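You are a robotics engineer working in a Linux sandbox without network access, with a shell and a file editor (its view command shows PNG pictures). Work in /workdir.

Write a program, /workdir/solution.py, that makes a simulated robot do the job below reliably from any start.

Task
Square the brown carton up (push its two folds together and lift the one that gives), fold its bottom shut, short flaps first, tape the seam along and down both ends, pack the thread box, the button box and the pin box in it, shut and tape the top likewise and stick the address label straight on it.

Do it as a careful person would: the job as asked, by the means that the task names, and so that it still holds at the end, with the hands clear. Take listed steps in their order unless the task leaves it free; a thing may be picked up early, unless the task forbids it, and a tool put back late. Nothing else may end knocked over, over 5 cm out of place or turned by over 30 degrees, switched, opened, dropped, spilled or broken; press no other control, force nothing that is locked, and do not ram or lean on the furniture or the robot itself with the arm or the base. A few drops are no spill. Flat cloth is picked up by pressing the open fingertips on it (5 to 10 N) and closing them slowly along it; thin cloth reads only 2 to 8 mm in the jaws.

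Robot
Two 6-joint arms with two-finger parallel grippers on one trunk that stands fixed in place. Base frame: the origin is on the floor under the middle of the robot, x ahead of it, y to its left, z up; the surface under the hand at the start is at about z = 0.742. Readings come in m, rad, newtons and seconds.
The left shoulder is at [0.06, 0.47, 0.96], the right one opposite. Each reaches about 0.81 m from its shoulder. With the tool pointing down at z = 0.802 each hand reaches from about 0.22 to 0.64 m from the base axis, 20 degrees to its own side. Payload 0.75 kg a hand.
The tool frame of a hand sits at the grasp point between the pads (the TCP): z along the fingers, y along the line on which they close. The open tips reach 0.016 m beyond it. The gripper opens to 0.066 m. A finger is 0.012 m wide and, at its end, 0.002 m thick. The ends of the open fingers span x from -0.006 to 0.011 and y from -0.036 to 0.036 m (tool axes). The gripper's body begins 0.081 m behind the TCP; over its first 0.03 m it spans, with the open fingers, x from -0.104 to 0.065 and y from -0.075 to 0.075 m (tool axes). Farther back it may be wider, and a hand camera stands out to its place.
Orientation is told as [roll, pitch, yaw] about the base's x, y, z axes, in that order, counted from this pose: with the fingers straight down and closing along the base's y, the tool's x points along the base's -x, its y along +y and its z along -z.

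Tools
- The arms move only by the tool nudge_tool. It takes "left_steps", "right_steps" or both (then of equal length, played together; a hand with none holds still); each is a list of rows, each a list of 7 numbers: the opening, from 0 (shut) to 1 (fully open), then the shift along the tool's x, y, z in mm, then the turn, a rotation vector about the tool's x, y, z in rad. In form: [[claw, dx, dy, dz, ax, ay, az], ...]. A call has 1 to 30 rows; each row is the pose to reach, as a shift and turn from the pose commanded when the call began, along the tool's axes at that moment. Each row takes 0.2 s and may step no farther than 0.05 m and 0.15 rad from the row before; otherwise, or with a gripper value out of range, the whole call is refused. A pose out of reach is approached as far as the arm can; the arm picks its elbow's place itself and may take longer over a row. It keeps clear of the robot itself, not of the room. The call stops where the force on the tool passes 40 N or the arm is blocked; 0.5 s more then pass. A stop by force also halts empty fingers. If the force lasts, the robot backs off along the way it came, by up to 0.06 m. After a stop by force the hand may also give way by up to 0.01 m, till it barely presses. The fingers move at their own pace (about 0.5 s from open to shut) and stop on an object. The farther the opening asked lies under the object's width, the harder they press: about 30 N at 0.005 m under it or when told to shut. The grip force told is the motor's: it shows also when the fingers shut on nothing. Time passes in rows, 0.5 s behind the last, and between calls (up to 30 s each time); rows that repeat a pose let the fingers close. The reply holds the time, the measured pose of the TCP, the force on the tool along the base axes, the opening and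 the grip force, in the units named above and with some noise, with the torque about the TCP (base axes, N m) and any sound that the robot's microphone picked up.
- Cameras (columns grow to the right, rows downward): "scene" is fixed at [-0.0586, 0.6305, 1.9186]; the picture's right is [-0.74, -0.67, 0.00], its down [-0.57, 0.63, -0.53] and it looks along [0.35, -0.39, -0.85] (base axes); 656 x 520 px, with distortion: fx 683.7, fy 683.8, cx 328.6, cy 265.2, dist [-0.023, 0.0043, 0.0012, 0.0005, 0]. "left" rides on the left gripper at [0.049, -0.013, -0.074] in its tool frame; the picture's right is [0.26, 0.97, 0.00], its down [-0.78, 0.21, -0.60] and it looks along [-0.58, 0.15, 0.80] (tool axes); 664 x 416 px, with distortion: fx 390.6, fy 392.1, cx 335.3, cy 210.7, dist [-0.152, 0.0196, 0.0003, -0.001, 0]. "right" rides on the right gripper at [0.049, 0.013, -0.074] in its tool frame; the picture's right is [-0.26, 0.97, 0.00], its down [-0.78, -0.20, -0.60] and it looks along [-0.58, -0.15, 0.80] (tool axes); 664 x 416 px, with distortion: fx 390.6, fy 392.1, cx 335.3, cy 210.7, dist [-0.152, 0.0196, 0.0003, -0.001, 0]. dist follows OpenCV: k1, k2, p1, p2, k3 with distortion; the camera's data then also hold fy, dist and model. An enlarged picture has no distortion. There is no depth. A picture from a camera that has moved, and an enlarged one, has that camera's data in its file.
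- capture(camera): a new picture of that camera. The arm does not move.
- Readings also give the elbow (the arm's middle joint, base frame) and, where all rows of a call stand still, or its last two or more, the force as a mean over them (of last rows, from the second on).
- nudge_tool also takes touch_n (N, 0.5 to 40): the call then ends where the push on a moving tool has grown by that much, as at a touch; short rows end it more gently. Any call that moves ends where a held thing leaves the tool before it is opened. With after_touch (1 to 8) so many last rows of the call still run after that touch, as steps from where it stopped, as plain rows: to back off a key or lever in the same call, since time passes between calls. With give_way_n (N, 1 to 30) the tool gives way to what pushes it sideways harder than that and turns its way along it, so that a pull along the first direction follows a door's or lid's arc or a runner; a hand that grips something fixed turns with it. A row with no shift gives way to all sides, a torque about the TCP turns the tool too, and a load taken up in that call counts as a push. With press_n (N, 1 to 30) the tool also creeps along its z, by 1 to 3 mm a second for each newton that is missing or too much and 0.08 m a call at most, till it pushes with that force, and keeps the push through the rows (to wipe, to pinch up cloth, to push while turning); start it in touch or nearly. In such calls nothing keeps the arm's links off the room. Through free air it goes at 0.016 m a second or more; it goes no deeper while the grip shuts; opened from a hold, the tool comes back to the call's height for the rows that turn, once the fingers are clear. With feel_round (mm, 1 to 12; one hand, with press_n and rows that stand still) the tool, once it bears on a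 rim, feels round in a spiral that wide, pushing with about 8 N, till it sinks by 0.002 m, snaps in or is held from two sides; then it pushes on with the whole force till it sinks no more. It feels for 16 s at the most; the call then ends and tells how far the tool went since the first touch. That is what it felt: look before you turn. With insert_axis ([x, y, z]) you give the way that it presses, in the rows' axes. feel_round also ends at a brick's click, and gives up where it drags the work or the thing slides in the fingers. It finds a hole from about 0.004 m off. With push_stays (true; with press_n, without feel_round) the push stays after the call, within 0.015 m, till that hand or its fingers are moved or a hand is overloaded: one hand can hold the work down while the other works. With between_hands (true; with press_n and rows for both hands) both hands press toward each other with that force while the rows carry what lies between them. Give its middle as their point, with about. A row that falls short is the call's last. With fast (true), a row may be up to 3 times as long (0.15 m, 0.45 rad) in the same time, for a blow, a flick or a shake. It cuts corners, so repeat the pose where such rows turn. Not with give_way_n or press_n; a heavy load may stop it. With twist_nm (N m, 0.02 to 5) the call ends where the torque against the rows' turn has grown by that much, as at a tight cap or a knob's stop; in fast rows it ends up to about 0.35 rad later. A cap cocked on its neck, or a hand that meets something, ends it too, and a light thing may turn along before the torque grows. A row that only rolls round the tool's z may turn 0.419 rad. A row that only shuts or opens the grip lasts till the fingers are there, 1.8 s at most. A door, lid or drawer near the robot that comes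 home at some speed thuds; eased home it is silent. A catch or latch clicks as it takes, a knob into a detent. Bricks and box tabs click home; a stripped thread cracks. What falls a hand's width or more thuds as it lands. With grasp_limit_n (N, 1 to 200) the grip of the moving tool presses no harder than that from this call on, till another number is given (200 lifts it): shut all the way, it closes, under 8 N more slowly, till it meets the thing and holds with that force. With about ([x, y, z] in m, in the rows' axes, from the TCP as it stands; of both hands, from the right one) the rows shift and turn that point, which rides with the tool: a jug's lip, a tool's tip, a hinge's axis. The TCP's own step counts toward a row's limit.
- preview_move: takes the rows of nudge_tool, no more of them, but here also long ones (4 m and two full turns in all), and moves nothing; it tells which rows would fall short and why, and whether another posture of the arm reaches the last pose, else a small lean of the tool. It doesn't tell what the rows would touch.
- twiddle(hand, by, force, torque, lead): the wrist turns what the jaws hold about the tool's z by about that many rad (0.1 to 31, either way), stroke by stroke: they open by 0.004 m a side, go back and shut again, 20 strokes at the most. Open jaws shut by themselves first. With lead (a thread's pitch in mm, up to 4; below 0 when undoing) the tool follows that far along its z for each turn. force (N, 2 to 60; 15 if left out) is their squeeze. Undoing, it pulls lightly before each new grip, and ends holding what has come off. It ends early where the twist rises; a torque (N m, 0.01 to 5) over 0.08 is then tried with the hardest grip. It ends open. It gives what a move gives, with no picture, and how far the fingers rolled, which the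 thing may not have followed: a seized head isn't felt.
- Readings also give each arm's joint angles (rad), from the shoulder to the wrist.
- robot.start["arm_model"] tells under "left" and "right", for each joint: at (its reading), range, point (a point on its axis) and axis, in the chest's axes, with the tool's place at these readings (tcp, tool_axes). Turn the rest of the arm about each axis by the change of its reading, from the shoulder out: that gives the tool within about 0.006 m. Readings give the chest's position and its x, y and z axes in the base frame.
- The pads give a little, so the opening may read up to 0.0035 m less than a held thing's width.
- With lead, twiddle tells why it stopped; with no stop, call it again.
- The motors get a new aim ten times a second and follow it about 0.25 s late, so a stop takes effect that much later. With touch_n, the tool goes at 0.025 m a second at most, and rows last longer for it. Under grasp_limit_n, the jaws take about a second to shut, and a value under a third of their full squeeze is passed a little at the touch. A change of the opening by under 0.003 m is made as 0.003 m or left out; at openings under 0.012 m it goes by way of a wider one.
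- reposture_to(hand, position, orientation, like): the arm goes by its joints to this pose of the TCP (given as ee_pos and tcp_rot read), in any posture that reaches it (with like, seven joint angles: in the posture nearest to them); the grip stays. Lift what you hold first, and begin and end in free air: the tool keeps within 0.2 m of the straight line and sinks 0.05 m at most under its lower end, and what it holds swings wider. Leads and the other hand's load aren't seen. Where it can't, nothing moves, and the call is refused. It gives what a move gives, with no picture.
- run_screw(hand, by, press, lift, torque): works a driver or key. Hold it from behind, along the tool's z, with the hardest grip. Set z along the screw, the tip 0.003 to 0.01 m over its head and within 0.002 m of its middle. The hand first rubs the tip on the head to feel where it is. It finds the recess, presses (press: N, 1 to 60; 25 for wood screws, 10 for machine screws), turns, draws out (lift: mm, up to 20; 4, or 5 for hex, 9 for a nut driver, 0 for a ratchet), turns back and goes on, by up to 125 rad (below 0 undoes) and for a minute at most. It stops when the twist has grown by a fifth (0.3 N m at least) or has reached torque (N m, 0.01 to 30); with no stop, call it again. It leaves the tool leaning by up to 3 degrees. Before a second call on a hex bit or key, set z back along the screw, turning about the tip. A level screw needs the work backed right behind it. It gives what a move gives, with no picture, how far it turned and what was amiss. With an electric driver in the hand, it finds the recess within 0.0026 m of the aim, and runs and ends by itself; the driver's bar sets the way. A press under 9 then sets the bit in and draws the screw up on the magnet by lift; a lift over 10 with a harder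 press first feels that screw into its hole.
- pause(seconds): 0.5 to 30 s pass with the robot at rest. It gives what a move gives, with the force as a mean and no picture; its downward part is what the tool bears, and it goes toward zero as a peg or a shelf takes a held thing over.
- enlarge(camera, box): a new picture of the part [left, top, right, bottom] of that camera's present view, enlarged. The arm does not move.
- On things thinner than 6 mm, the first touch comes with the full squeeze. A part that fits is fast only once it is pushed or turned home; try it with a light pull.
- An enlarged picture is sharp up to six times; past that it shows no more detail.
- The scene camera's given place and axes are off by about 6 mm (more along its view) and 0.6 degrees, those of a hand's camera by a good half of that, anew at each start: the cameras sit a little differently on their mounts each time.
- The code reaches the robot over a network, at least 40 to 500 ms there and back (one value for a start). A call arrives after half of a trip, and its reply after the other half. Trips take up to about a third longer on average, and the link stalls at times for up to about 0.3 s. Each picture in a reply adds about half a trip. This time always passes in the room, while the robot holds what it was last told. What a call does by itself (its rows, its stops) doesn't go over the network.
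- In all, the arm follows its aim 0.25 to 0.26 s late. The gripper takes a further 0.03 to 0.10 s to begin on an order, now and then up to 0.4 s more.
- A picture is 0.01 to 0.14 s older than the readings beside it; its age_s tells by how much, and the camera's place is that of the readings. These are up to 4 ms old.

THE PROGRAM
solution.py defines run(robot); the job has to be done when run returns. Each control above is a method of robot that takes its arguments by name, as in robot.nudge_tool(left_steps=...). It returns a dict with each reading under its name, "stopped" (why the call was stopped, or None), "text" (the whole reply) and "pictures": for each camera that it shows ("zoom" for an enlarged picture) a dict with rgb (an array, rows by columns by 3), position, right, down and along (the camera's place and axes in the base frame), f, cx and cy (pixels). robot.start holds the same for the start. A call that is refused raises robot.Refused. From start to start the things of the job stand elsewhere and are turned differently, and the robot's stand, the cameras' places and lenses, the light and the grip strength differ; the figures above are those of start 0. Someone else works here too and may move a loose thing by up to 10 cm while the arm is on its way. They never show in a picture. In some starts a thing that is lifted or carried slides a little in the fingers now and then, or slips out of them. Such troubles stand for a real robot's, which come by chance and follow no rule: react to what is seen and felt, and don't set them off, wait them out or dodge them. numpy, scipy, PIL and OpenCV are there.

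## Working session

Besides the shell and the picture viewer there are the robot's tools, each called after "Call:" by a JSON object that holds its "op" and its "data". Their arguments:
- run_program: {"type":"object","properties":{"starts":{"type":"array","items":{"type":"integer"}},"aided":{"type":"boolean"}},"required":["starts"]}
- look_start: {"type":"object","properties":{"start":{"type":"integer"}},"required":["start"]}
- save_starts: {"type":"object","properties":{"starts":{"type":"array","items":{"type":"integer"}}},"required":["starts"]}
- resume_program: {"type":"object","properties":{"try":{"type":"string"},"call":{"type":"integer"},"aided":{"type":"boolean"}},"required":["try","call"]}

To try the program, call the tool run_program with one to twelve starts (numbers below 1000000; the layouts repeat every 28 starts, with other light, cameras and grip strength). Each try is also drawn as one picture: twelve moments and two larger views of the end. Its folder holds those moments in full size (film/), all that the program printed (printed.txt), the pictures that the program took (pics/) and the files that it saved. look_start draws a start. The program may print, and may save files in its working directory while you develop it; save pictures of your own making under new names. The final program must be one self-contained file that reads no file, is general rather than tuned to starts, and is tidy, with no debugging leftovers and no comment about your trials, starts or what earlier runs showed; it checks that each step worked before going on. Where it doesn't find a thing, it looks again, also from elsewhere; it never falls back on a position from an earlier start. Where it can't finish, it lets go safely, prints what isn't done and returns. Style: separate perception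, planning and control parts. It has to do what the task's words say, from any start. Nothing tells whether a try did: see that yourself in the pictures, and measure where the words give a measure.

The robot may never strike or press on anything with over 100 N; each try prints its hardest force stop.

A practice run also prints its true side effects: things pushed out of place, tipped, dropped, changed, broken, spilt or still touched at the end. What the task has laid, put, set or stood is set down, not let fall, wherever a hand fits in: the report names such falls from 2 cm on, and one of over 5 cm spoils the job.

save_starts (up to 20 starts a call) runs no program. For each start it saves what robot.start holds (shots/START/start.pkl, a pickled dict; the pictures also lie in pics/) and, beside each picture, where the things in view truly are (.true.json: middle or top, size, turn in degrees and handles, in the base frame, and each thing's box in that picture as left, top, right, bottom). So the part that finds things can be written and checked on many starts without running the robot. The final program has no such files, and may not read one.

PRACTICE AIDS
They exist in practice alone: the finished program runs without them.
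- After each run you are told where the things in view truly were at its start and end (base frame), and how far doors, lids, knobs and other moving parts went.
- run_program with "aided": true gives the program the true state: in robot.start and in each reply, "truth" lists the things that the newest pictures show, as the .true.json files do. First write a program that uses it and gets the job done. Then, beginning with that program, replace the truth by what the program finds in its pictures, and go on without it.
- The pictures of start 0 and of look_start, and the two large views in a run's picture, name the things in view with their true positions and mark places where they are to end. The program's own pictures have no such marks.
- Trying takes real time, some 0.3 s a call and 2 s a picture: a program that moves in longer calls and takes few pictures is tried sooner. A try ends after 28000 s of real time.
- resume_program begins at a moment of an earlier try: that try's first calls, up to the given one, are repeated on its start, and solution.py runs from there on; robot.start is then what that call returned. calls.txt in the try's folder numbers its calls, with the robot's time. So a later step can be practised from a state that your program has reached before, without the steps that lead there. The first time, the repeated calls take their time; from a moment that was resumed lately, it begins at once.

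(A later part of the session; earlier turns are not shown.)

Call:
{"op": "run_program", "data": {"starts": [7,8,13,15,21,24,1,16], "aided": true}}

```text
start 7: the program ran to its end; ended at 1875 s after 1010 calls; force stops 0; side effects: none; picture: runs/080_start7/film.png
truly, at the start (base frame, m): brown carton middle [0.465, 0.108, 0.744], turned -94.0 degrees; thread box middle [0.414, 0.337, 0.757], turned 65.0 degrees; brown carton inside top [0.423, 0.111, 0.815], turned -94.0 degrees; button box middle [0.624, 0.407, 0.756], turned 104.0 degrees; pin box middle [0.518, 0.317, 0.753], turned -51.0 degrees; address label middle [0.455, -0.252, 0.815], turned -69.0 degrees; brown carton back bottom flap middle [0.372, -0.026, 0.753], turned to 0.0 degrees (shut 90.0, open 0.0); brown carton back wall middle [0.456, -0.031, 0.753], turned to 178.0 degrees (shut 90.0, open 0.0); brown carton front bottom flap middle [0.381, 0.114, 0.744], turned to 0.0 degrees (shut 90.0, open 0.0); brown carton left bottom flap middle [0.387, 0.144, 0.75], turned to 0.0 degrees (shut 90.0, open 0.0); brown carton back top flap middle [0.54, -0.037, 0.753], turned to 0.0 degrees (shut 90.0, open 0.0); brown carton left wall middle [0.467, 0.138, 0.75], turned to 2.0 degrees (shut 90.0, open 0.0); brown carton front top flap middle [0.549, 0.103, 0.744], turned to 0.0 degrees (shut 90.0, open 0.0); brown carton left top flap middle [0.547, 0.133, 0.75], turned to 0.0 degrees (shut 90.0, open 0.0); label feeder middle [0.486, -0.24, 0.777], turned -69.0 degrees
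truly, at the end (base frame, m): brown carton middle [0.433, -0.086, 0.861], turned -29.0 degrees; thread box middle [0.419, 0.558, 0.757], turned 6.0 degrees; brown carton inside top [0.467, -0.023, 0.903], turned -29.0 degrees; button box middle [0.624, 0.407, 0.756], turned 104.0 degrees; pin box middle [0.569, 0.532, 0.753], turned -20.0 degrees; address label middle [0.455, -0.252, 0.815], turned -69.0 degrees; brown carton left bottom flap middle [0.385, 0.022, 0.941], turned to -0.9 degrees (shut 90.0, open 0.0); brown carton left wall middle [0.385, 0.022, 0.861], turned to 83.3 degrees (shut 90.0, open 0.0); brown carton front bottom flap middle [0.433, -0.086, 0.945], turned to 0.0 degrees (shut 90.0, open 0.0); brown carton back bottom flap middle [0.515, 0.032, 0.945], turned to 0.0 degrees (shut 90.0, open 0.0); brown carton back wall middle [0.515, 0.032, 0.861], turned to 96.7 degrees (shut 90.0, open 0.0); brown carton left top flap middle [0.385, 0.022, 0.781], turned to 0.0 degrees (shut 90.0, open 0.0); brown carton front top flap middle [0.433, -0.086, 0.777], turned to 0.2 degrees (shut 90.0, open 0.0); brown carton right bottom flap middle [0.563, -0.076, 0.941], turned to 0.0 degrees (shut 90.0, open 0.0); brown carton back top flap middle [0.515, 0.032, 0.777], turned to 0.2 degrees (shut 90.0, open 0.0); brown carton right wall middle [0.564, -0.076, 0.861], turned to 83.3 degrees (shut 90.0, open 0.0)
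truly, parts that move: brown carton back bottom flap turns from 90 (shut) to 0 (open) degrees: 0 at the start, 0 to 0 on the way, 0 at the end; brown carton back wall turns from 90 (shut) to 0 (open) degrees: 178 at the start, 45 to 178 on the way, 96.7 at the end; brown carton front bottom flap turns from 90 (shut) to 0 (open) degrees: 0 at the start, 0 to 0 on the way, 0 at the end; brown carton left bottom flap turns from 90 (shut) to 0 (open) degrees: 0 at the start, -2.5 to 0 on the way, -0.9 at the end; brown carton back top flap turns from 90 (shut) to 0 (open) degrees: 0 at the start, 0 to 0.3 on the way, 0.2 at the end; brown carton left wall turns from 90 (shut) to 0 (open) degrees: 2 at the start, 2 to 135 on the way, 83.3 at the end; brown carton front top flap turns from 90 (shut) to 0 (open) degrees: 0 at the start, 0 to 1.5 on the way, 0.2 at the end; brown carton left top flap turns from 90 (shut) to 0 (open) degrees: 0 at the start, 0 to 0 on the way, 0 at the end

start 8: the program ran to its end; ended at 798 s after 404 calls; force stops 0; side effects: pc carton back is still touched; pc carton left is still touched; picture: runs/080_start8/film.png
truly, at the start (base frame, m): brown carton middle [0.499, 0.094, 0.744], turned -96.0 degrees; thread box middle [0.404, 0.344, 0.757], turned 79.0 degrees; brown carton inside top [0.457, 0.098, 0.815], turned -96.0 degrees; button box middle [0.617, 0.381, 0.756], turned 168.0 degrees; pin box middle [0.558, 0.3, 0.753], turned -179.0 degrees; address label middle [0.406, -0.274, 0.815], turned -83.0 degrees; brown carton back bottom flap middle [0.401, -0.036, 0.753], turned to 0.0 degrees (shut 90.0, open 0.0); brown carton back wall middle [0.484, -0.045, 0.753], turned to 178.0 degrees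 (shut 90.0, open 0.0); brown carton left bottom flap middle [0.422, 0.132, 0.75], turned to 0.0 degrees (shut 90.0, open 0.0); brown carton front bottom flap middle [0.415, 0.103, 0.744], turned to 0.0 degrees (shut 90.0, open 0.0); label feeder middle [0.439, -0.27, 0.777], turned -83.0 degrees; brown carton left wall middle [0.502, 0.124, 0.75], turned to 2.0 degrees (shut 90.0, open 0.0); brown carton back top flap middle [0.567, -0.054, 0.753], turned to 0.0 degrees (shut 90.0, open 0.0); brown carton left top flap middle [0.581, 0.115, 0.75], turned to 0.0 degrees (shut 90.0, open 0.0)
truly, at the end (base frame, m): brown carton middle [0.341, 0.524, 0.74], turned -11.0 degrees; thread box middle [0.458, 0.537, 0.757], turned 10.0 degrees; button box middle [0.617, 0.381, 0.756], turned 168.0 degrees; pin box middle [0.571, 0.488, 0.753], turned -179.0 degrees; address label middle [0.406, -0.274, 0.815], turned -83.0 degrees; label feeder middle [0.439, -0.27, 0.777], turned -83.0 degrees; blue tape gun middle [0.7, -0.324, 0.769], turned 45.0 degrees
truly, parts that move: brown carton back bottom flap turns from 90 (shut) to 0 (open) degrees: 0 at the start, 0 to 90.3 on the way, 90.2 at the end; brown carton back wall turns from 90 (shut) to 0 (open) degrees: 178 at the start, 45 to 178 on the way, 90.5 at the end; brown carton left bottom flap turns from 90 (shut) to 0 (open) degrees: 0 at the start, -6.7 to 144.5 on the way, 89.9 at the end; brown carton front bottom flap turns from 90 (shut) to 0 (open) degrees: 0 at the start, 0 to 90.3 on the way, 90.2 at the end; brown carton left wall turns from 90 (shut) to 0 (open) degrees: 2 at the start, 2 to 135 on the way, 89.5 at the end; brown carton back top flap turns from 90 (shut) to 0 (open) degrees: 0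 at the start, -1.1 to 2 on the way, 1 at the end; brown carton left top flap turns from 90 (shut) to 0 (open) degrees: 0 at the start, 0 to 1.6 on the way, 1.3 at the end; brown carton front top flap turns from 90 (shut) to 0 (open) degrees: 0 at the start, 0 to 6.2 on the way, 1.2 at the end

start 13: the program ran to its end; ended at 1333 s after 566 calls; force stops 0; side effects: none; picture: runs/080_start13/film.png
truly, at the start (base frame, m): brown carton middle [0.397, 0.148, 0.744], turned 2.0 degrees; thread box middle [0.38, 0.367, 0.757], turned -45.0 degrees; brown carton inside top [0.398, 0.106, 0.815], turned 2.0 degrees; button box middle [0.61, 0.355, 0.756], turned -111.0 degrees; pin box middle [0.405, 0.516, 0.753], turned 100.0 degrees; address label middle [0.338, -0.191, 0.815], turned -117.0 degrees; brown carton left bottom flap middle [0.369, 0.067, 0.75], turned to 0.0 degrees (shut 90.0, open 0.0); brown carton front bottom flap middle [0.399, 0.064, 0.744], turned to 0.0 degrees (shut 90.0, open 0.0); brown carton left wall middle [0.367, 0.147, 0.75], turned to 2.0 degrees (shut 90.0, open 0.0); label feeder middle [0.368, -0.206, 0.777], turned -117.0 degrees; brown carton left top flap middle [0.364, 0.227, 0.75], turned to 0.0 degrees (shut 90.0, open 0.0); brown carton front top flap middle [0.394, 0.232, 0.744], turned to 0.0 degrees (shut 90.0, open 0.0); brown carton back top flap middle [0.534, 0.236, 0.753], turned to 0.0 degrees (shut 90.0, open 0.0); brown carton back bottom flap middle [0.539, 0.068, 0.753], turned to 0.0 degrees (shut 90.0, open 0.0); brown carton back wall middle [0.536, 0.152, 0.753], turned to 178.0 degrees (shut 90.0, open 0.0); brown carton right bottom flap middle [0.569, 0.073, 0.746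], turned to -0.0 degrees (shut 90.0, open 0.0)
truly, at the end (base frame, m): brown carton middle [0.482, 0.04, 0.792], turned -97.0 degrees; thread box middle [0.321, 0.383, 0.757], turned 14.0 degrees; button box middle [0.597, 0.386, 0.756], turned -171.0 degrees; pin box middle [0.395, 0.558, 0.753], turned 160.0 degrees; address label middle [0.338, -0.191, 0.815], turned -117.0 degrees; brown carton left top flap middle [0.423, 0.15, 0.872], turned to 0.0 degrees (shut 90.0, open 0.0); brown carton left wall middle [0.423, 0.15, 0.792], turned to 89.7 degrees (shut 90.0, open 0.0); brown carton left bottom flap middle [0.419, 0.114, 0.748], turned to 89.9 degrees (shut 90.0, open 0.0); brown carton back top flap middle [0.34, 0.057, 0.876], turned to 0.5 degrees (shut 90.0, open 0.0); brown carton back wall middle [0.339, 0.057, 0.792], turned to 90.3 degrees (shut 90.0, open 0.0); brown carton back bottom flap middle [0.375, 0.053, 0.744], turned to 90.3 degrees (shut 90.0, open 0.0); label feeder middle [0.368, -0.206, 0.777], turned -117.0 degrees; brown carton front bottom flap middle [0.447, 0.044, 0.744], turned to 90.2 degrees (shut 90.0, open 0.0); brown carton front top flap middle [0.482, 0.04, 0.876], turned to 0.8 degrees (shut 90.0, open 0.0); blue tape gun middle [0.544, -0.295, 0.769], turned 91.0 degrees; brown carton right top flap middle [0.399, -0.053, 0.872], turned to -0.0 degrees (shut 90.0, open 0.0)
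truly, parts that move: brown carton left bottom flap turns from 90 (shut) to 0 (open) degrees: 0 at the start, 0 to 144.6 on the way, 89.9 at the end; brown carton front bottom flap turns from 90 (shut) to 0 (open) degrees: 0 at the start, 0 to 90.3 on the way, 90.2 at the end; brown carton left wall turns from 90 (shut) to 0 (open) degrees: 2 at the start, 2 to 135 on the way, 89.7 at the end; brown carton left top flap turns from 90 (shut) to 0 (open) degrees: 0 at the start, 0 to 0 on the way, 0 at the end; brown carton front top flap turns from 90 (shut) to 0 (open) degrees: 0 at the start, 0 to 6.2 on the way, 0.8 at the end; brown carton back top flap turns from 90 (shut) to 0 (open) degrees: 0 at the start, -0.2 to 2.2 on the way, 0.5 at the end; brown carton back bottom flap turns from 90 (shut) to 0 (open) degrees: 0 at the start, 0 to 90.3 on the way, 90.3 at the end; brown carton back wall turns from 90 (shut) to 0 (open) degrees: 178 at the start, 45 to 178 on the way, 90.3 at the end

start 15: the program ran to its end; ended at 1103 s after 547 calls; force stops 0; side effects: none; picture: runs/080_start15/film.png
truly, at the start (base frame, m): brown carton middle [0.463, 0.07, 0.744], turned -90.0 degrees; thread box middle [0.415, 0.301, 0.757], turned -29.0 degrees; brown carton inside top [0.421, 0.07, 0.815], turned -90.0 degrees; button box middle [0.637, 0.262, 0.756], turned -46.0 degrees; pin box middle [0.379, 0.451, 0.753], turned -121.0 degrees; address label middle [0.354, -0.325, 0.815], turned -98.0 degrees; brown carton back bottom flap middle [0.378, -0.07, 0.753], turned to 0.0 degrees (shut 90.0, open 0.0); brown carton left bottom flap middle [0.383, 0.1, 0.75], turned to 0.0 degrees (shut 90.0, open 0.0); brown carton front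 bottom flap middle [0.379, 0.07, 0.744], turned to 0.0 degrees (shut 90.0, open 0.0); brown carton back wall middle [0.462, -0.07, 0.753], turned to 178.0 degrees (shut 90.0, open 0.0); brown carton left wall middle [0.463, 0.1, 0.75], turned to 2.0 degrees (shut 90.0, open 0.0); brown carton left top flap middle [0.543, 0.099, 0.75], turned to 0.0 degrees (shut 90.0, open 0.0); brown carton back top flap middle [0.546, -0.071, 0.753], turned to 0.0 degrees (shut 90.0, open 0.0); brown carton front top flap middle [0.547, 0.069, 0.744], turned to 0.0 degrees (shut 90.0, open 0.0); label feeder middle [0.386, -0.329, 0.777], turned -98.0 degrees
truly, at the end (base frame, m): brown carton middle [0.472, -0.006, 0.792], turned -27.0 degrees; address label middle [0.456, -0.044, 0.842], turned -117.0 degrees; label feeder middle [0.386, -0.329, 0.777], turned -98.0 degrees; blue tape gun middle [0.568, -0.397, 0.769], turned 95.0 degrees; brown carton back wall middle [0.408, -0.134, 0.792], turned to 90.5 degrees (shut 90.0, open 0.0); brown carton back top flap middle [0.424, -0.102, 0.84], turned to 90.2 degrees (shut 90.0, open 0.0)
truly, parts that move: brown carton back bottom flap turns from 90 (shut) to 0 (open) degrees: 0 at the start, -0.8 to 90.3 on the way, 90 at the end; brown carton left bottom flap turns from 90 (shut) to 0 (open) degrees: 0 at the start, 0 to 144.5 on the way, 89.7 at the end; brown carton front bottom flap turns from 90 (shut) to 0 (open) degrees: 0 at the start, -0.4 to 90.3 on the way, 90 at the end; brown carton back wall turns from 90 (shut) to 0 (open) degrees: 178 at the start, 45 to 178 on the way, 90.5 at the end; brown carton left wall turns from 90 (shut) to 0 (open) degrees: 2 at the start, 2 to 135 on the way, 89.5 at the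 end; brown carton left top flap turns from 90 (shut) to 0 (open) degrees: 0 at the start, -4.5 to 139.6 on the way, 90 at the end; brown carton back top flap turns from 90 (shut) to 0 (open) degrees: 0 at the start, -0.4 to 90.3 on the way, 90.2 at the end; brown carton front top flap turns from 90 (shut) to 0 (open) degrees: 0 at the start, 0 to 90.3 on the way, 90.3 at the end

start 21: the program ran to its end; ended at 921 s after 434 calls; force stops 0; side effects: pc carton left is still touched; picture: runs/080_start21/film.png
truly, at the start (base frame, m): brown carton middle [0.461, 0.106, 0.744], turned -89.0 degrees; thread box middle [0.598, 0.343, 0.757], turned 9.0 degrees; brown carton inside top [0.419, 0.105, 0.815], turned -89.0 degrees; button box middle [0.494, 0.413, 0.756], turned -100.0 degrees; pin box middle [0.425, 0.315, 0.753], turned -156.0 degrees; address label middle [0.408, -0.269, 0.815], turned -75.0 degrees; brown carton back bottom flap middle [0.38, -0.036, 0.753], turned to 0.0 degrees (shut 90.0, open 0.0); brown carton right bottom flap middle [0.385, -0.066, 0.746], turned to -0.0 degrees (shut 90.0, open 0.0); brown carton left bottom flap middle [0.381, 0.134, 0.75], turned to 0.0 degrees (shut 90.0, open 0.0); brown carton front bottom flap middle [0.377, 0.104, 0.744], turned to 0.0 degrees (shut 90.0, open 0.0); brown carton left wall middle [0.46, 0.136, 0.75], turned to 2.0 degrees (shut 90.0, open 0.0); brown carton back wall middle [0.464, -0.034, 0.753], turned to 178.0 degrees (shut 90.0, open 0.0); brown carton right wall middle [0.465, -0.065, 0.746], turned to 2.0 degrees (shut 90.0, open 0.0); brown carton left top flap middle [0.54, 0.137, 0.75], turned to 0.0 degrees (shut 90.0, open 0.0); brown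 carton front top flap middle [0.545, 0.107, 0.744], turned to 0.0 degrees (shut 90.0, open 0.0); brown carton back top flap middle [0.548, -0.032, 0.753], turned to 0.0 degrees (shut 90.0, open 0.0)
truly, at the end (base frame, m): brown carton middle [0.327, 0.385, 0.733], turned 0.0 degrees; thread box middle [0.578, 0.547, 0.757], turned 9.0 degrees; brown carton inside top [0.294, 0.343, 0.797], turned 0.0 degrees; button box middle [0.581, 0.449, 0.756], turned -160.0 degrees; pin box middle [0.428, 0.551, 0.753], turned 174.0 degrees; address label middle [0.408, -0.269, 0.815], turned -75.0 degrees; label feeder middle [0.44, -0.261, 0.777], turned -75.0 degrees; blue tape gun middle [0.655, -0.353, 0.769], turned 98.0 degrees; brown carton right bottom flap middle [0.355, 0.341, 0.828], turned to 89.7 degrees (shut 90.0, open 0.0); brown carton right wall middle [0.387, 0.385, 0.844], turned to 88.6 degrees (shut 90.0, open 0.0); brown carton back bottom flap middle [0.281, 0.337, 0.831], turned to 89.7 degrees (shut 90.0, open 0.0); carton leaflet middle [0.827, 0.093, 0.873], turned -100.0 degrees; brown carton back wall middle [0.265, 0.385, 0.862], turned to 91.4 degrees (shut 90.0, open 0.0); brown carton front bottom flap middle [0.311, 0.337, 0.765], turned to 89.7 degrees (shut 90.0, open 0.0)
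truly, parts that move: brown carton back bottom flap turns from 90 (shut) to 0 (open) degrees: 0 at the start, 0 to 90.3 on the way, 89.7 at the end; brown carton right bottom flap turns from 90 (shut) to 0 (open) degrees: -0 at the start, -0 to 145.6 on the way, 89.7 at the end; brown carton left bottom flap turns from 90 (shut) to 0 (open) degrees: 0 at the start, -4.8 to 144.8 on the way, 89.9 at the end; brown carton front bottom flap turns from 90 (shut) to 0 (open) degrees: 0 at the start, 0 to 90.3 on the way, 89.7 at the end; brown carton left wall turns from 90 (shut) to 0 (open) degrees: 2 at the start, 2 to 135 on the way, 88.8 at the end; brown carton back wall turns from 90 (shut) to 0 (open) degrees: 178 at the start, 45 to 178 on the way, 91.4 at the end; brown carton right wall turns from 90 (shut) to 0 (open) degrees: 2 at the start, 2 to 135 on the way, 88.6 at the end; brown carton left top flap turns from 90 (shut) to 0 (open) degrees: 0 at the start, 0 to 1.3 on the way, 1.3 at the end

start 24: the program ran to its end; ended at 1588 s after 677 calls; force stops 0; side effects: none; picture: runs/080_start24/film.png
truly, at the start (base frame, m): brown carton middle [0.467, 0.08, 0.744], turned -95.0 degrees; thread box middle [0.459, 0.338, 0.757], turned -37.0 degrees; brown carton inside top [0.425, 0.083, 0.815], turned -95.0 degrees; button box middle [0.512, 0.441, 0.756], turned -15.0 degrees; pin box middle [0.678, 0.293, 0.753], turned 172.0 degrees; address label middle [0.414, -0.248, 0.815], turned -86.0 degrees; brown carton back bottom flap middle [0.372, -0.053, 0.753], turned to 0.0 degrees (shut 90.0, open 0.0); brown carton right bottom flap middle [0.374, -0.083, 0.746], turned to -0.0 degrees (shut 90.0, open 0.0);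 brown carton front bottom flap middle [0.383, 0.086, 0.744], turned to 0.0 degrees (shut 90.0, open 0.0); brown carton left bottom flap middle [0.39, 0.116, 0.75], turned to 0.0 degrees (shut 90.0, open 0.0); brown carton back wall middle [0.456, -0.06, 0.753], turned to 178.0 degrees (shut 90.0, open 0.0); brown carton right wall middle [0.453, -0.09, 0.746], turned to 2.0 degrees (shut 90.0, open 0.0); brown carton left wall middle [0.469, 0.11, 0.75], turned to 2.0 degrees (shut 90.0, open 0.0); brown carton back top flap middle [0.539, -0.067, 0.753], turned to 0.0 degrees (shut 90.0, open 0.0); label feeder middle [0.447, -0.245, 0.777], turned -86.0 degrees; brown carton right top flap middle [0.533, -0.096, 0.746], turned to -0.0 degrees (shut 90.0, open 0.0)
truly, at the end (base frame, m): brown carton middle [0.511, -0.004, 0.792], turned -25.0 degrees; address label middle [0.499, -0.043, 0.842], turned -116.0 degrees; label feeder middle [0.447, -0.245, 0.777], turned -86.0 degrees; brown carton back wall middle [0.45, -0.133, 0.792], turned to 90.0 degrees (shut 90.0, open 0.0); brown carton back top flap middle [0.465, -0.101, 0.84], turned to 90.2 degrees (shut 90.0, open 0.0)
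truly, parts that move: brown carton back bottom flap turns from 90 (shut) to 0 (open) degrees: 0 at the start, -0.2 to 90.4 on the way, 90 at the end; brown carton right bottom flap turns from 90 (shut) to 0 (open) degrees: -0 at the start, -0 to 149.9 on the way, 89.7 at the end; brown carton front bottom flap turns from 90 (shut) to 0 (open) degrees: 0 at the start, 0 to 90.2 on the way, 90 at the end; brown carton left bottom flap turns from 90 (shut) to 0 (open) degrees: 0 at the start, 0 to 144 on the way, 89.7 at the end; brown carton back wall turns from 90 (shut) to 0 (open) degrees: 178 at the start, 45 to 178 on the way, 90 at the end; brown carton right wall turns from 90 (shut) to 0 (open) degrees: 2 at the start, 2 to 135 on the way, 90 at the end; brown carton left wall turns from 90 (shut) to 0 (open) degrees: 2 at the start, 2 to 135 on the way, 90 at the end; brown carton back top flap turns from 90 (shut) to 0 (open) degrees: 0 at the start, -0.7 to 90.3 on the way, 90.2 at the end

start 1: the program ran to its end; ended at 1563 s after 643 calls; force stops 0; side effects: none; picture: runs/080_start1/film.png
truly, at the start (base frame, m): brown carton middle [0.384, 0.123, 0.744], turned -104.0 degrees; thread box middle [0.326, 0.539, 0.757], turned 128.0 degrees; brown carton inside top [0.343, 0.133, 0.815], turned -104.0 degrees; button box middle [0.416, 0.38, 0.756], turned -155.0 degrees; pin box middle [0.549, 0.357, 0.753], turned -104.0 degrees; address label middle [0.345, -0.204, 0.815], turned -103.0 degrees; brown carton back bottom flap middle [0.27, 0.007, 0.753], turned to 0.0 degrees (shut 90.0, open 0.0); brown carton back wall middle [0.351, -0.013, 0.753], turned to 178.0 degrees (shut 90.0, open 0.0); brown carton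 front bottom flap middle [0.303, 0.143, 0.744], turned to 0.0 degrees (shut 90.0, open 0.0); brown carton left bottom flap middle [0.314, 0.171, 0.75], turned to 0.0 degrees (shut 90.0, open 0.0); brown carton left wall middle [0.391, 0.152, 0.75], turned to 2.0 degrees (shut 90.0, open 0.0); brown carton back top flap middle [0.433, -0.033, 0.753], turned to 0.0 degrees (shut 90.0, open 0.0); brown carton front top flap middle [0.466, 0.103, 0.744], turned to 0.0 degrees (shut 90.0, open 0.0); brown carton left top flap middle [0.469, 0.133, 0.75], turned to 0.0 degrees (shut 90.0, open 0.0); label feeder middle [0.377, -0.211, 0.777], turned -103.0 degrees; blue tape gun middle [0.557, -0.272, 0.769], turned 83.0 degrees
truly, at the end (base frame, m): brown carton middle [0.472, 0.006, 0.792], turned -22.0 degrees; address label middle [0.461, -0.03, 0.842], turned -113.0 degrees; label feeder middle [0.377, -0.211, 0.777], turned -103.0 degrees; brown carton back wall middle [0.417, -0.127, 0.792], turned to 89.7 degrees (shut 90.0, open 0.0); blue tape gun middle [0.578, -0.275, 0.769], turned 83.0 degrees; brown carton back top flap middle [0.43, -0.094, 0.84], turned to 90.2 degrees (shut 90.0, open 0.0)
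truly, parts that move: brown carton back bottom flap turns from 90 (shut) to 0 (open) degrees: 0 at the start, -0.1 to 90.4 on the way, 90 at the end; brown carton back wall turns from 90 (shut) to 0 (open) degrees: 178 at the start, 45 to 178 on the way, 89.7 at the end; brown carton front bottom flap turns from 90 (shut) to 0 (open) degrees: 0 at the start, 0 to 90.3 on the way, 90 at the end; brown carton left bottom flap turns from 90 (shut) to 0 (open) degrees: 0 at the start, 0 to 144 on the way, 89.7 at the end; brown carton left wall turns from 90 (shut) to 0 (open) degrees: 2 at the start, 2 to 135 on the way, 90.3 at the end; brown carton back top flap turns from 90 (shut) to 0 (open) degrees: 0 at the start, -0.3 to 90.3 on the way, 90.2 at the end; brown carton front top flap turns from 90 (shut) to 0 (open) degrees: 0 at the start, 0 to 90.3 on the way, 90.3 at the end; brown carton left top flap turns from 90 (shut) to 0 (open) degrees: 0 at the start, 0 to 139.7 on the way, 90 at the end

start 16: the program ran to its end; ended at 585 s after 282 calls; force stops 1, the hardest at 42 N; side effects: none; picture: runs/080_start16/film.png
truly, at the start (base frame, m): brown carton middle [0.432, 0.172, 0.744], turned -93.0 degrees; thread box middle [0.305, 0.376, 0.757], turned 69.0 degrees; brown carton inside top [0.39, 0.174, 0.815], turned -93.0 degrees; button box middle [0.297, 0.492, 0.756], turned -89.0 degrees; pin box middle [0.434, 0.391, 0.753], turned -114.0 degrees; address label middle [0.347, -0.192, 0.815], turned -96.0 degrees; brown carton back bottom flap middle [0.342, 0.036, 0.753], turned to 0.0 degrees (shut 90.0, open 0.0); brown carton back wall middle [0.425, 0.033, 0.753], turned to 178.0 degrees (shut 90.0, open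 0.0); brown carton front bottom flap middle [0.348, 0.176, 0.744], turned to 0.0 degrees (shut 90.0, open 0.0); brown carton left bottom flap middle [0.353, 0.206, 0.75], turned to 0.0 degrees (shut 90.0, open 0.0); brown carton left wall middle [0.433, 0.202, 0.75], turned to 2.0 degrees (shut 90.0, open 0.0); brown carton back top flap middle [0.509, 0.029, 0.753], turned to 0.0 degrees (shut 90.0, open 0.0); label feeder middle [0.379, -0.195, 0.777], turned -96.0 degrees; brown carton front top flap middle [0.515, 0.168, 0.744], turned to 0.0 degrees (shut 90.0, open 0.0); brown carton left top flap middle [0.513, 0.199, 0.75], turned to 0.0 degrees (shut 90.0, open 0.0)
truly, at the end (base frame, m): brown carton middle [0.431, 0.148, 0.861], turned -24.0 degrees; thread box middle [0.403, 0.602, 0.757], turned 9.0 degrees; brown carton inside top [0.46, 0.213, 0.903], turned -24.0 degrees; button box middle [0.297, 0.492, 0.756], turned -89.0 degrees; pin box middle [0.525, 0.533, 0.753], turned -173.0 degrees; address label middle [0.347, -0.192, 0.815], turned -96.0 degrees; brown carton front bottom flap middle [0.431, 0.148, 0.945], turned to 0.1 degrees (shut 90.0, open 0.0); brown carton back bottom flap middle [0.514, 0.289, 0.938], turned to -35.6 degrees (shut 90.0, open 0.0); brown carton left bottom flap middle [0.375, 0.251, 0.941], turned to -0.0 degrees (shut 90.0, open 0.0); brown carton right bottom flap middle [0.561, 0.168, 0.941], turned to 0.0 degrees (shut 90.0, open 0.0); brown carton left wall middle [0.375, 0.251, 0.861], turned to 82.3 degrees (shut 90.0, open 0.0); brown carton right wall middle [0.561, 0.168, 0.861], turned to 82.3 degrees (shut 90.0, open 0.0); brown carton back wall middle [0.506, 0.27, 0.861], turned to 97.7 degrees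 (shut 90.0, open 0.0); brown carton front top flap middle [0.431, 0.148, 0.777], turned to 1.3 degrees (shut 90.0, open 0.0); brown carton left top flap middle [0.376, 0.25, 0.781], turned to 0.9 degrees (shut 90.0, open 0.0); brown carton right top flap middle [0.561, 0.168, 0.781], turned to 0.3 degrees (shut 90.0, open 0.0)
truly, parts that move: brown carton back bottom flap turns from 90 (shut) to 0 (open) degrees: 0 at the start, -69.6 to 0 on the way, -35.6 at the end; brown carton back wall turns from 90 (shut) to 0 (open) degrees: 178 at the start, 45 to 178 on the way, 97.7 at the end; brown carton front bottom flap turns from 90 (shut) to 0 (open) degrees: 0 at the start, 0 to 0.1 on the way, 0.1 at the end; brown carton left bottom flap turns from 90 (shut) to 0 (open) degrees: 0 at the start, 0 to 0 on the way, -0 at the end; brown carton left wall turns from 90 (shut) to 0 (open) degrees: 2 at the start, 2 to 135 on the way, 82.3 at the end; brown carton back top flap turns from 90 (shut) to 0 (open) degrees: 0 at the start, 0 to 0.7 on the way, 0.7 at the end; brown carton front top flap turns from 90 (shut) to 0 (open) degrees: 0 at the start, 0 to 7.4 on the way, 1.3 at the end; brown carton left top flap turns from 90 (shut) to 0 (open) degrees: 0 at the start, 0 to 2 on the way, 0.9 at the end
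```

```bash
cd /workdir; dev/S 080 | head -150
```

```text
== 080_start1 [643] CKPT 12 t=1563 real=1609 cpu=54
[641] label on 0.5603507 [0.0056 0.0283 0.0025] -1.8858351724906584
== 080_start13 [566] CKPT trouble t=1331 real=1128 cpu=50
[381] Trying again, as the thread box could not be picked up.
[418] Trying again, as the thread box could not be picked up.
[455] Trying again, as the thread box could not be picked up.
[492] Trying again, as the thread box could not be picked up.
[529] Trying again, as the thread box could not be picked up.
[566] Trying again, as the thread box could not be picked up.
[566] TROUBLE 7 the thread box could not be picked up ['<lambda>:87', 'pack_boxes:131', 'persist:27']
== 080_start15 [547] CKPT 12 t=1103 real=1148 cpu=35
[545] label on 0.9754098 [-0.0196  0.0368  0.0025] 0.6177419333228222
== 080_start16 [282] CKPT trouble t=584 real=527 cpu=71
[176] !! stopped in row 1 (left hand): the force on the tool passed its limit at 42 N (the readings are from after the stop)
[176] Trying again, as stopped in row 1 (left hand): the force on the tool passed its limit at 42 N (the readings are from after the stop).
[198] Trying again, as the carton does not look as it should.
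[219] Trying again, as the carton does not look as it should.
[240] Trying again, as the carton does not look as it should.
[261] Trying again, as the carton does not look as it should.
[282] Trying again, as the carton does not look as it should.
[282] TROUBLE 3 the carton does not look as it should ['<lambda>:87', 'stand_carton:64', 'persist:27']
== 080_start21 [434] CKPT trouble t=920 real=993 cpu=78
[298] !! stopped in row 15 (right hand): the held thing left the tool
[308] heard thud
[330] Trying again, as the carton does not look as it should.
[356] Trying again, as the carton does not look as it should.
[382] Trying again, as the carton does not look as it should.
[408] Trying again, as the carton does not look as it should.
[434] Trying again, as the carton does not look as it should.
[434] TROUBLE 5 the carton does not look as it should ['<lambda>:87', 'tape_up:122', 'persist:27']
== 080_start24 [677] CKPT 12 t=1588 real=1596 cpu=57
[145] !! stopped in row 3 (right hand): the arm was blocked
[145] Trying again, as stopped in row 3 (right hand): the arm was blocked.
[664] label on 0.97887653 [0.0086 0.031  0.0025] -0.39308699003900927
== 080_start7 [1010] CKPT trouble t=1875 real=1519 cpu=102
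[893] Trying again, as the left hand cannot reach [0.387 0.021 1.014].
[918] Trying again, as the left hand cannot reach [0.387 0.021 1.014].
[941] Trying again, as the left hand cannot reach [0.387 0.021 1.014].
[963] Trying again, as the left hand cannot reach [0.387 0.021 1.014].
[988] Trying again, as the left hand cannot reach [0.387 0.021 1.014].
[1010] Trying again, as the left hand cannot reach [0.387 0.021 1.014].
[1010] Trying again, as the left hand cannot reach [0.387 0.021 1.014].
[1010] TROUBLE 4 the left hand cannot reach [0.387 0.021 1.014] ['<lambda>:87', 'shut_flaps:93', 'persist:27']
== 080_start8 [404] CKPT trouble t=797 real=878 cpu=66
[312] Trying again, as the carton does not look as it should.
[335] Trying again, as the carton does not look as it should.
[358] Trying again, as the carton does not look as it should.
[381] Trying again, as the carton does not look as it should.
[404] Trying again, as the carton does not look as it should.
[404] TROUBLE 5 the carton does not look as it should ['<lambda>:87', 'tape_up:122', 'persist:27']
```

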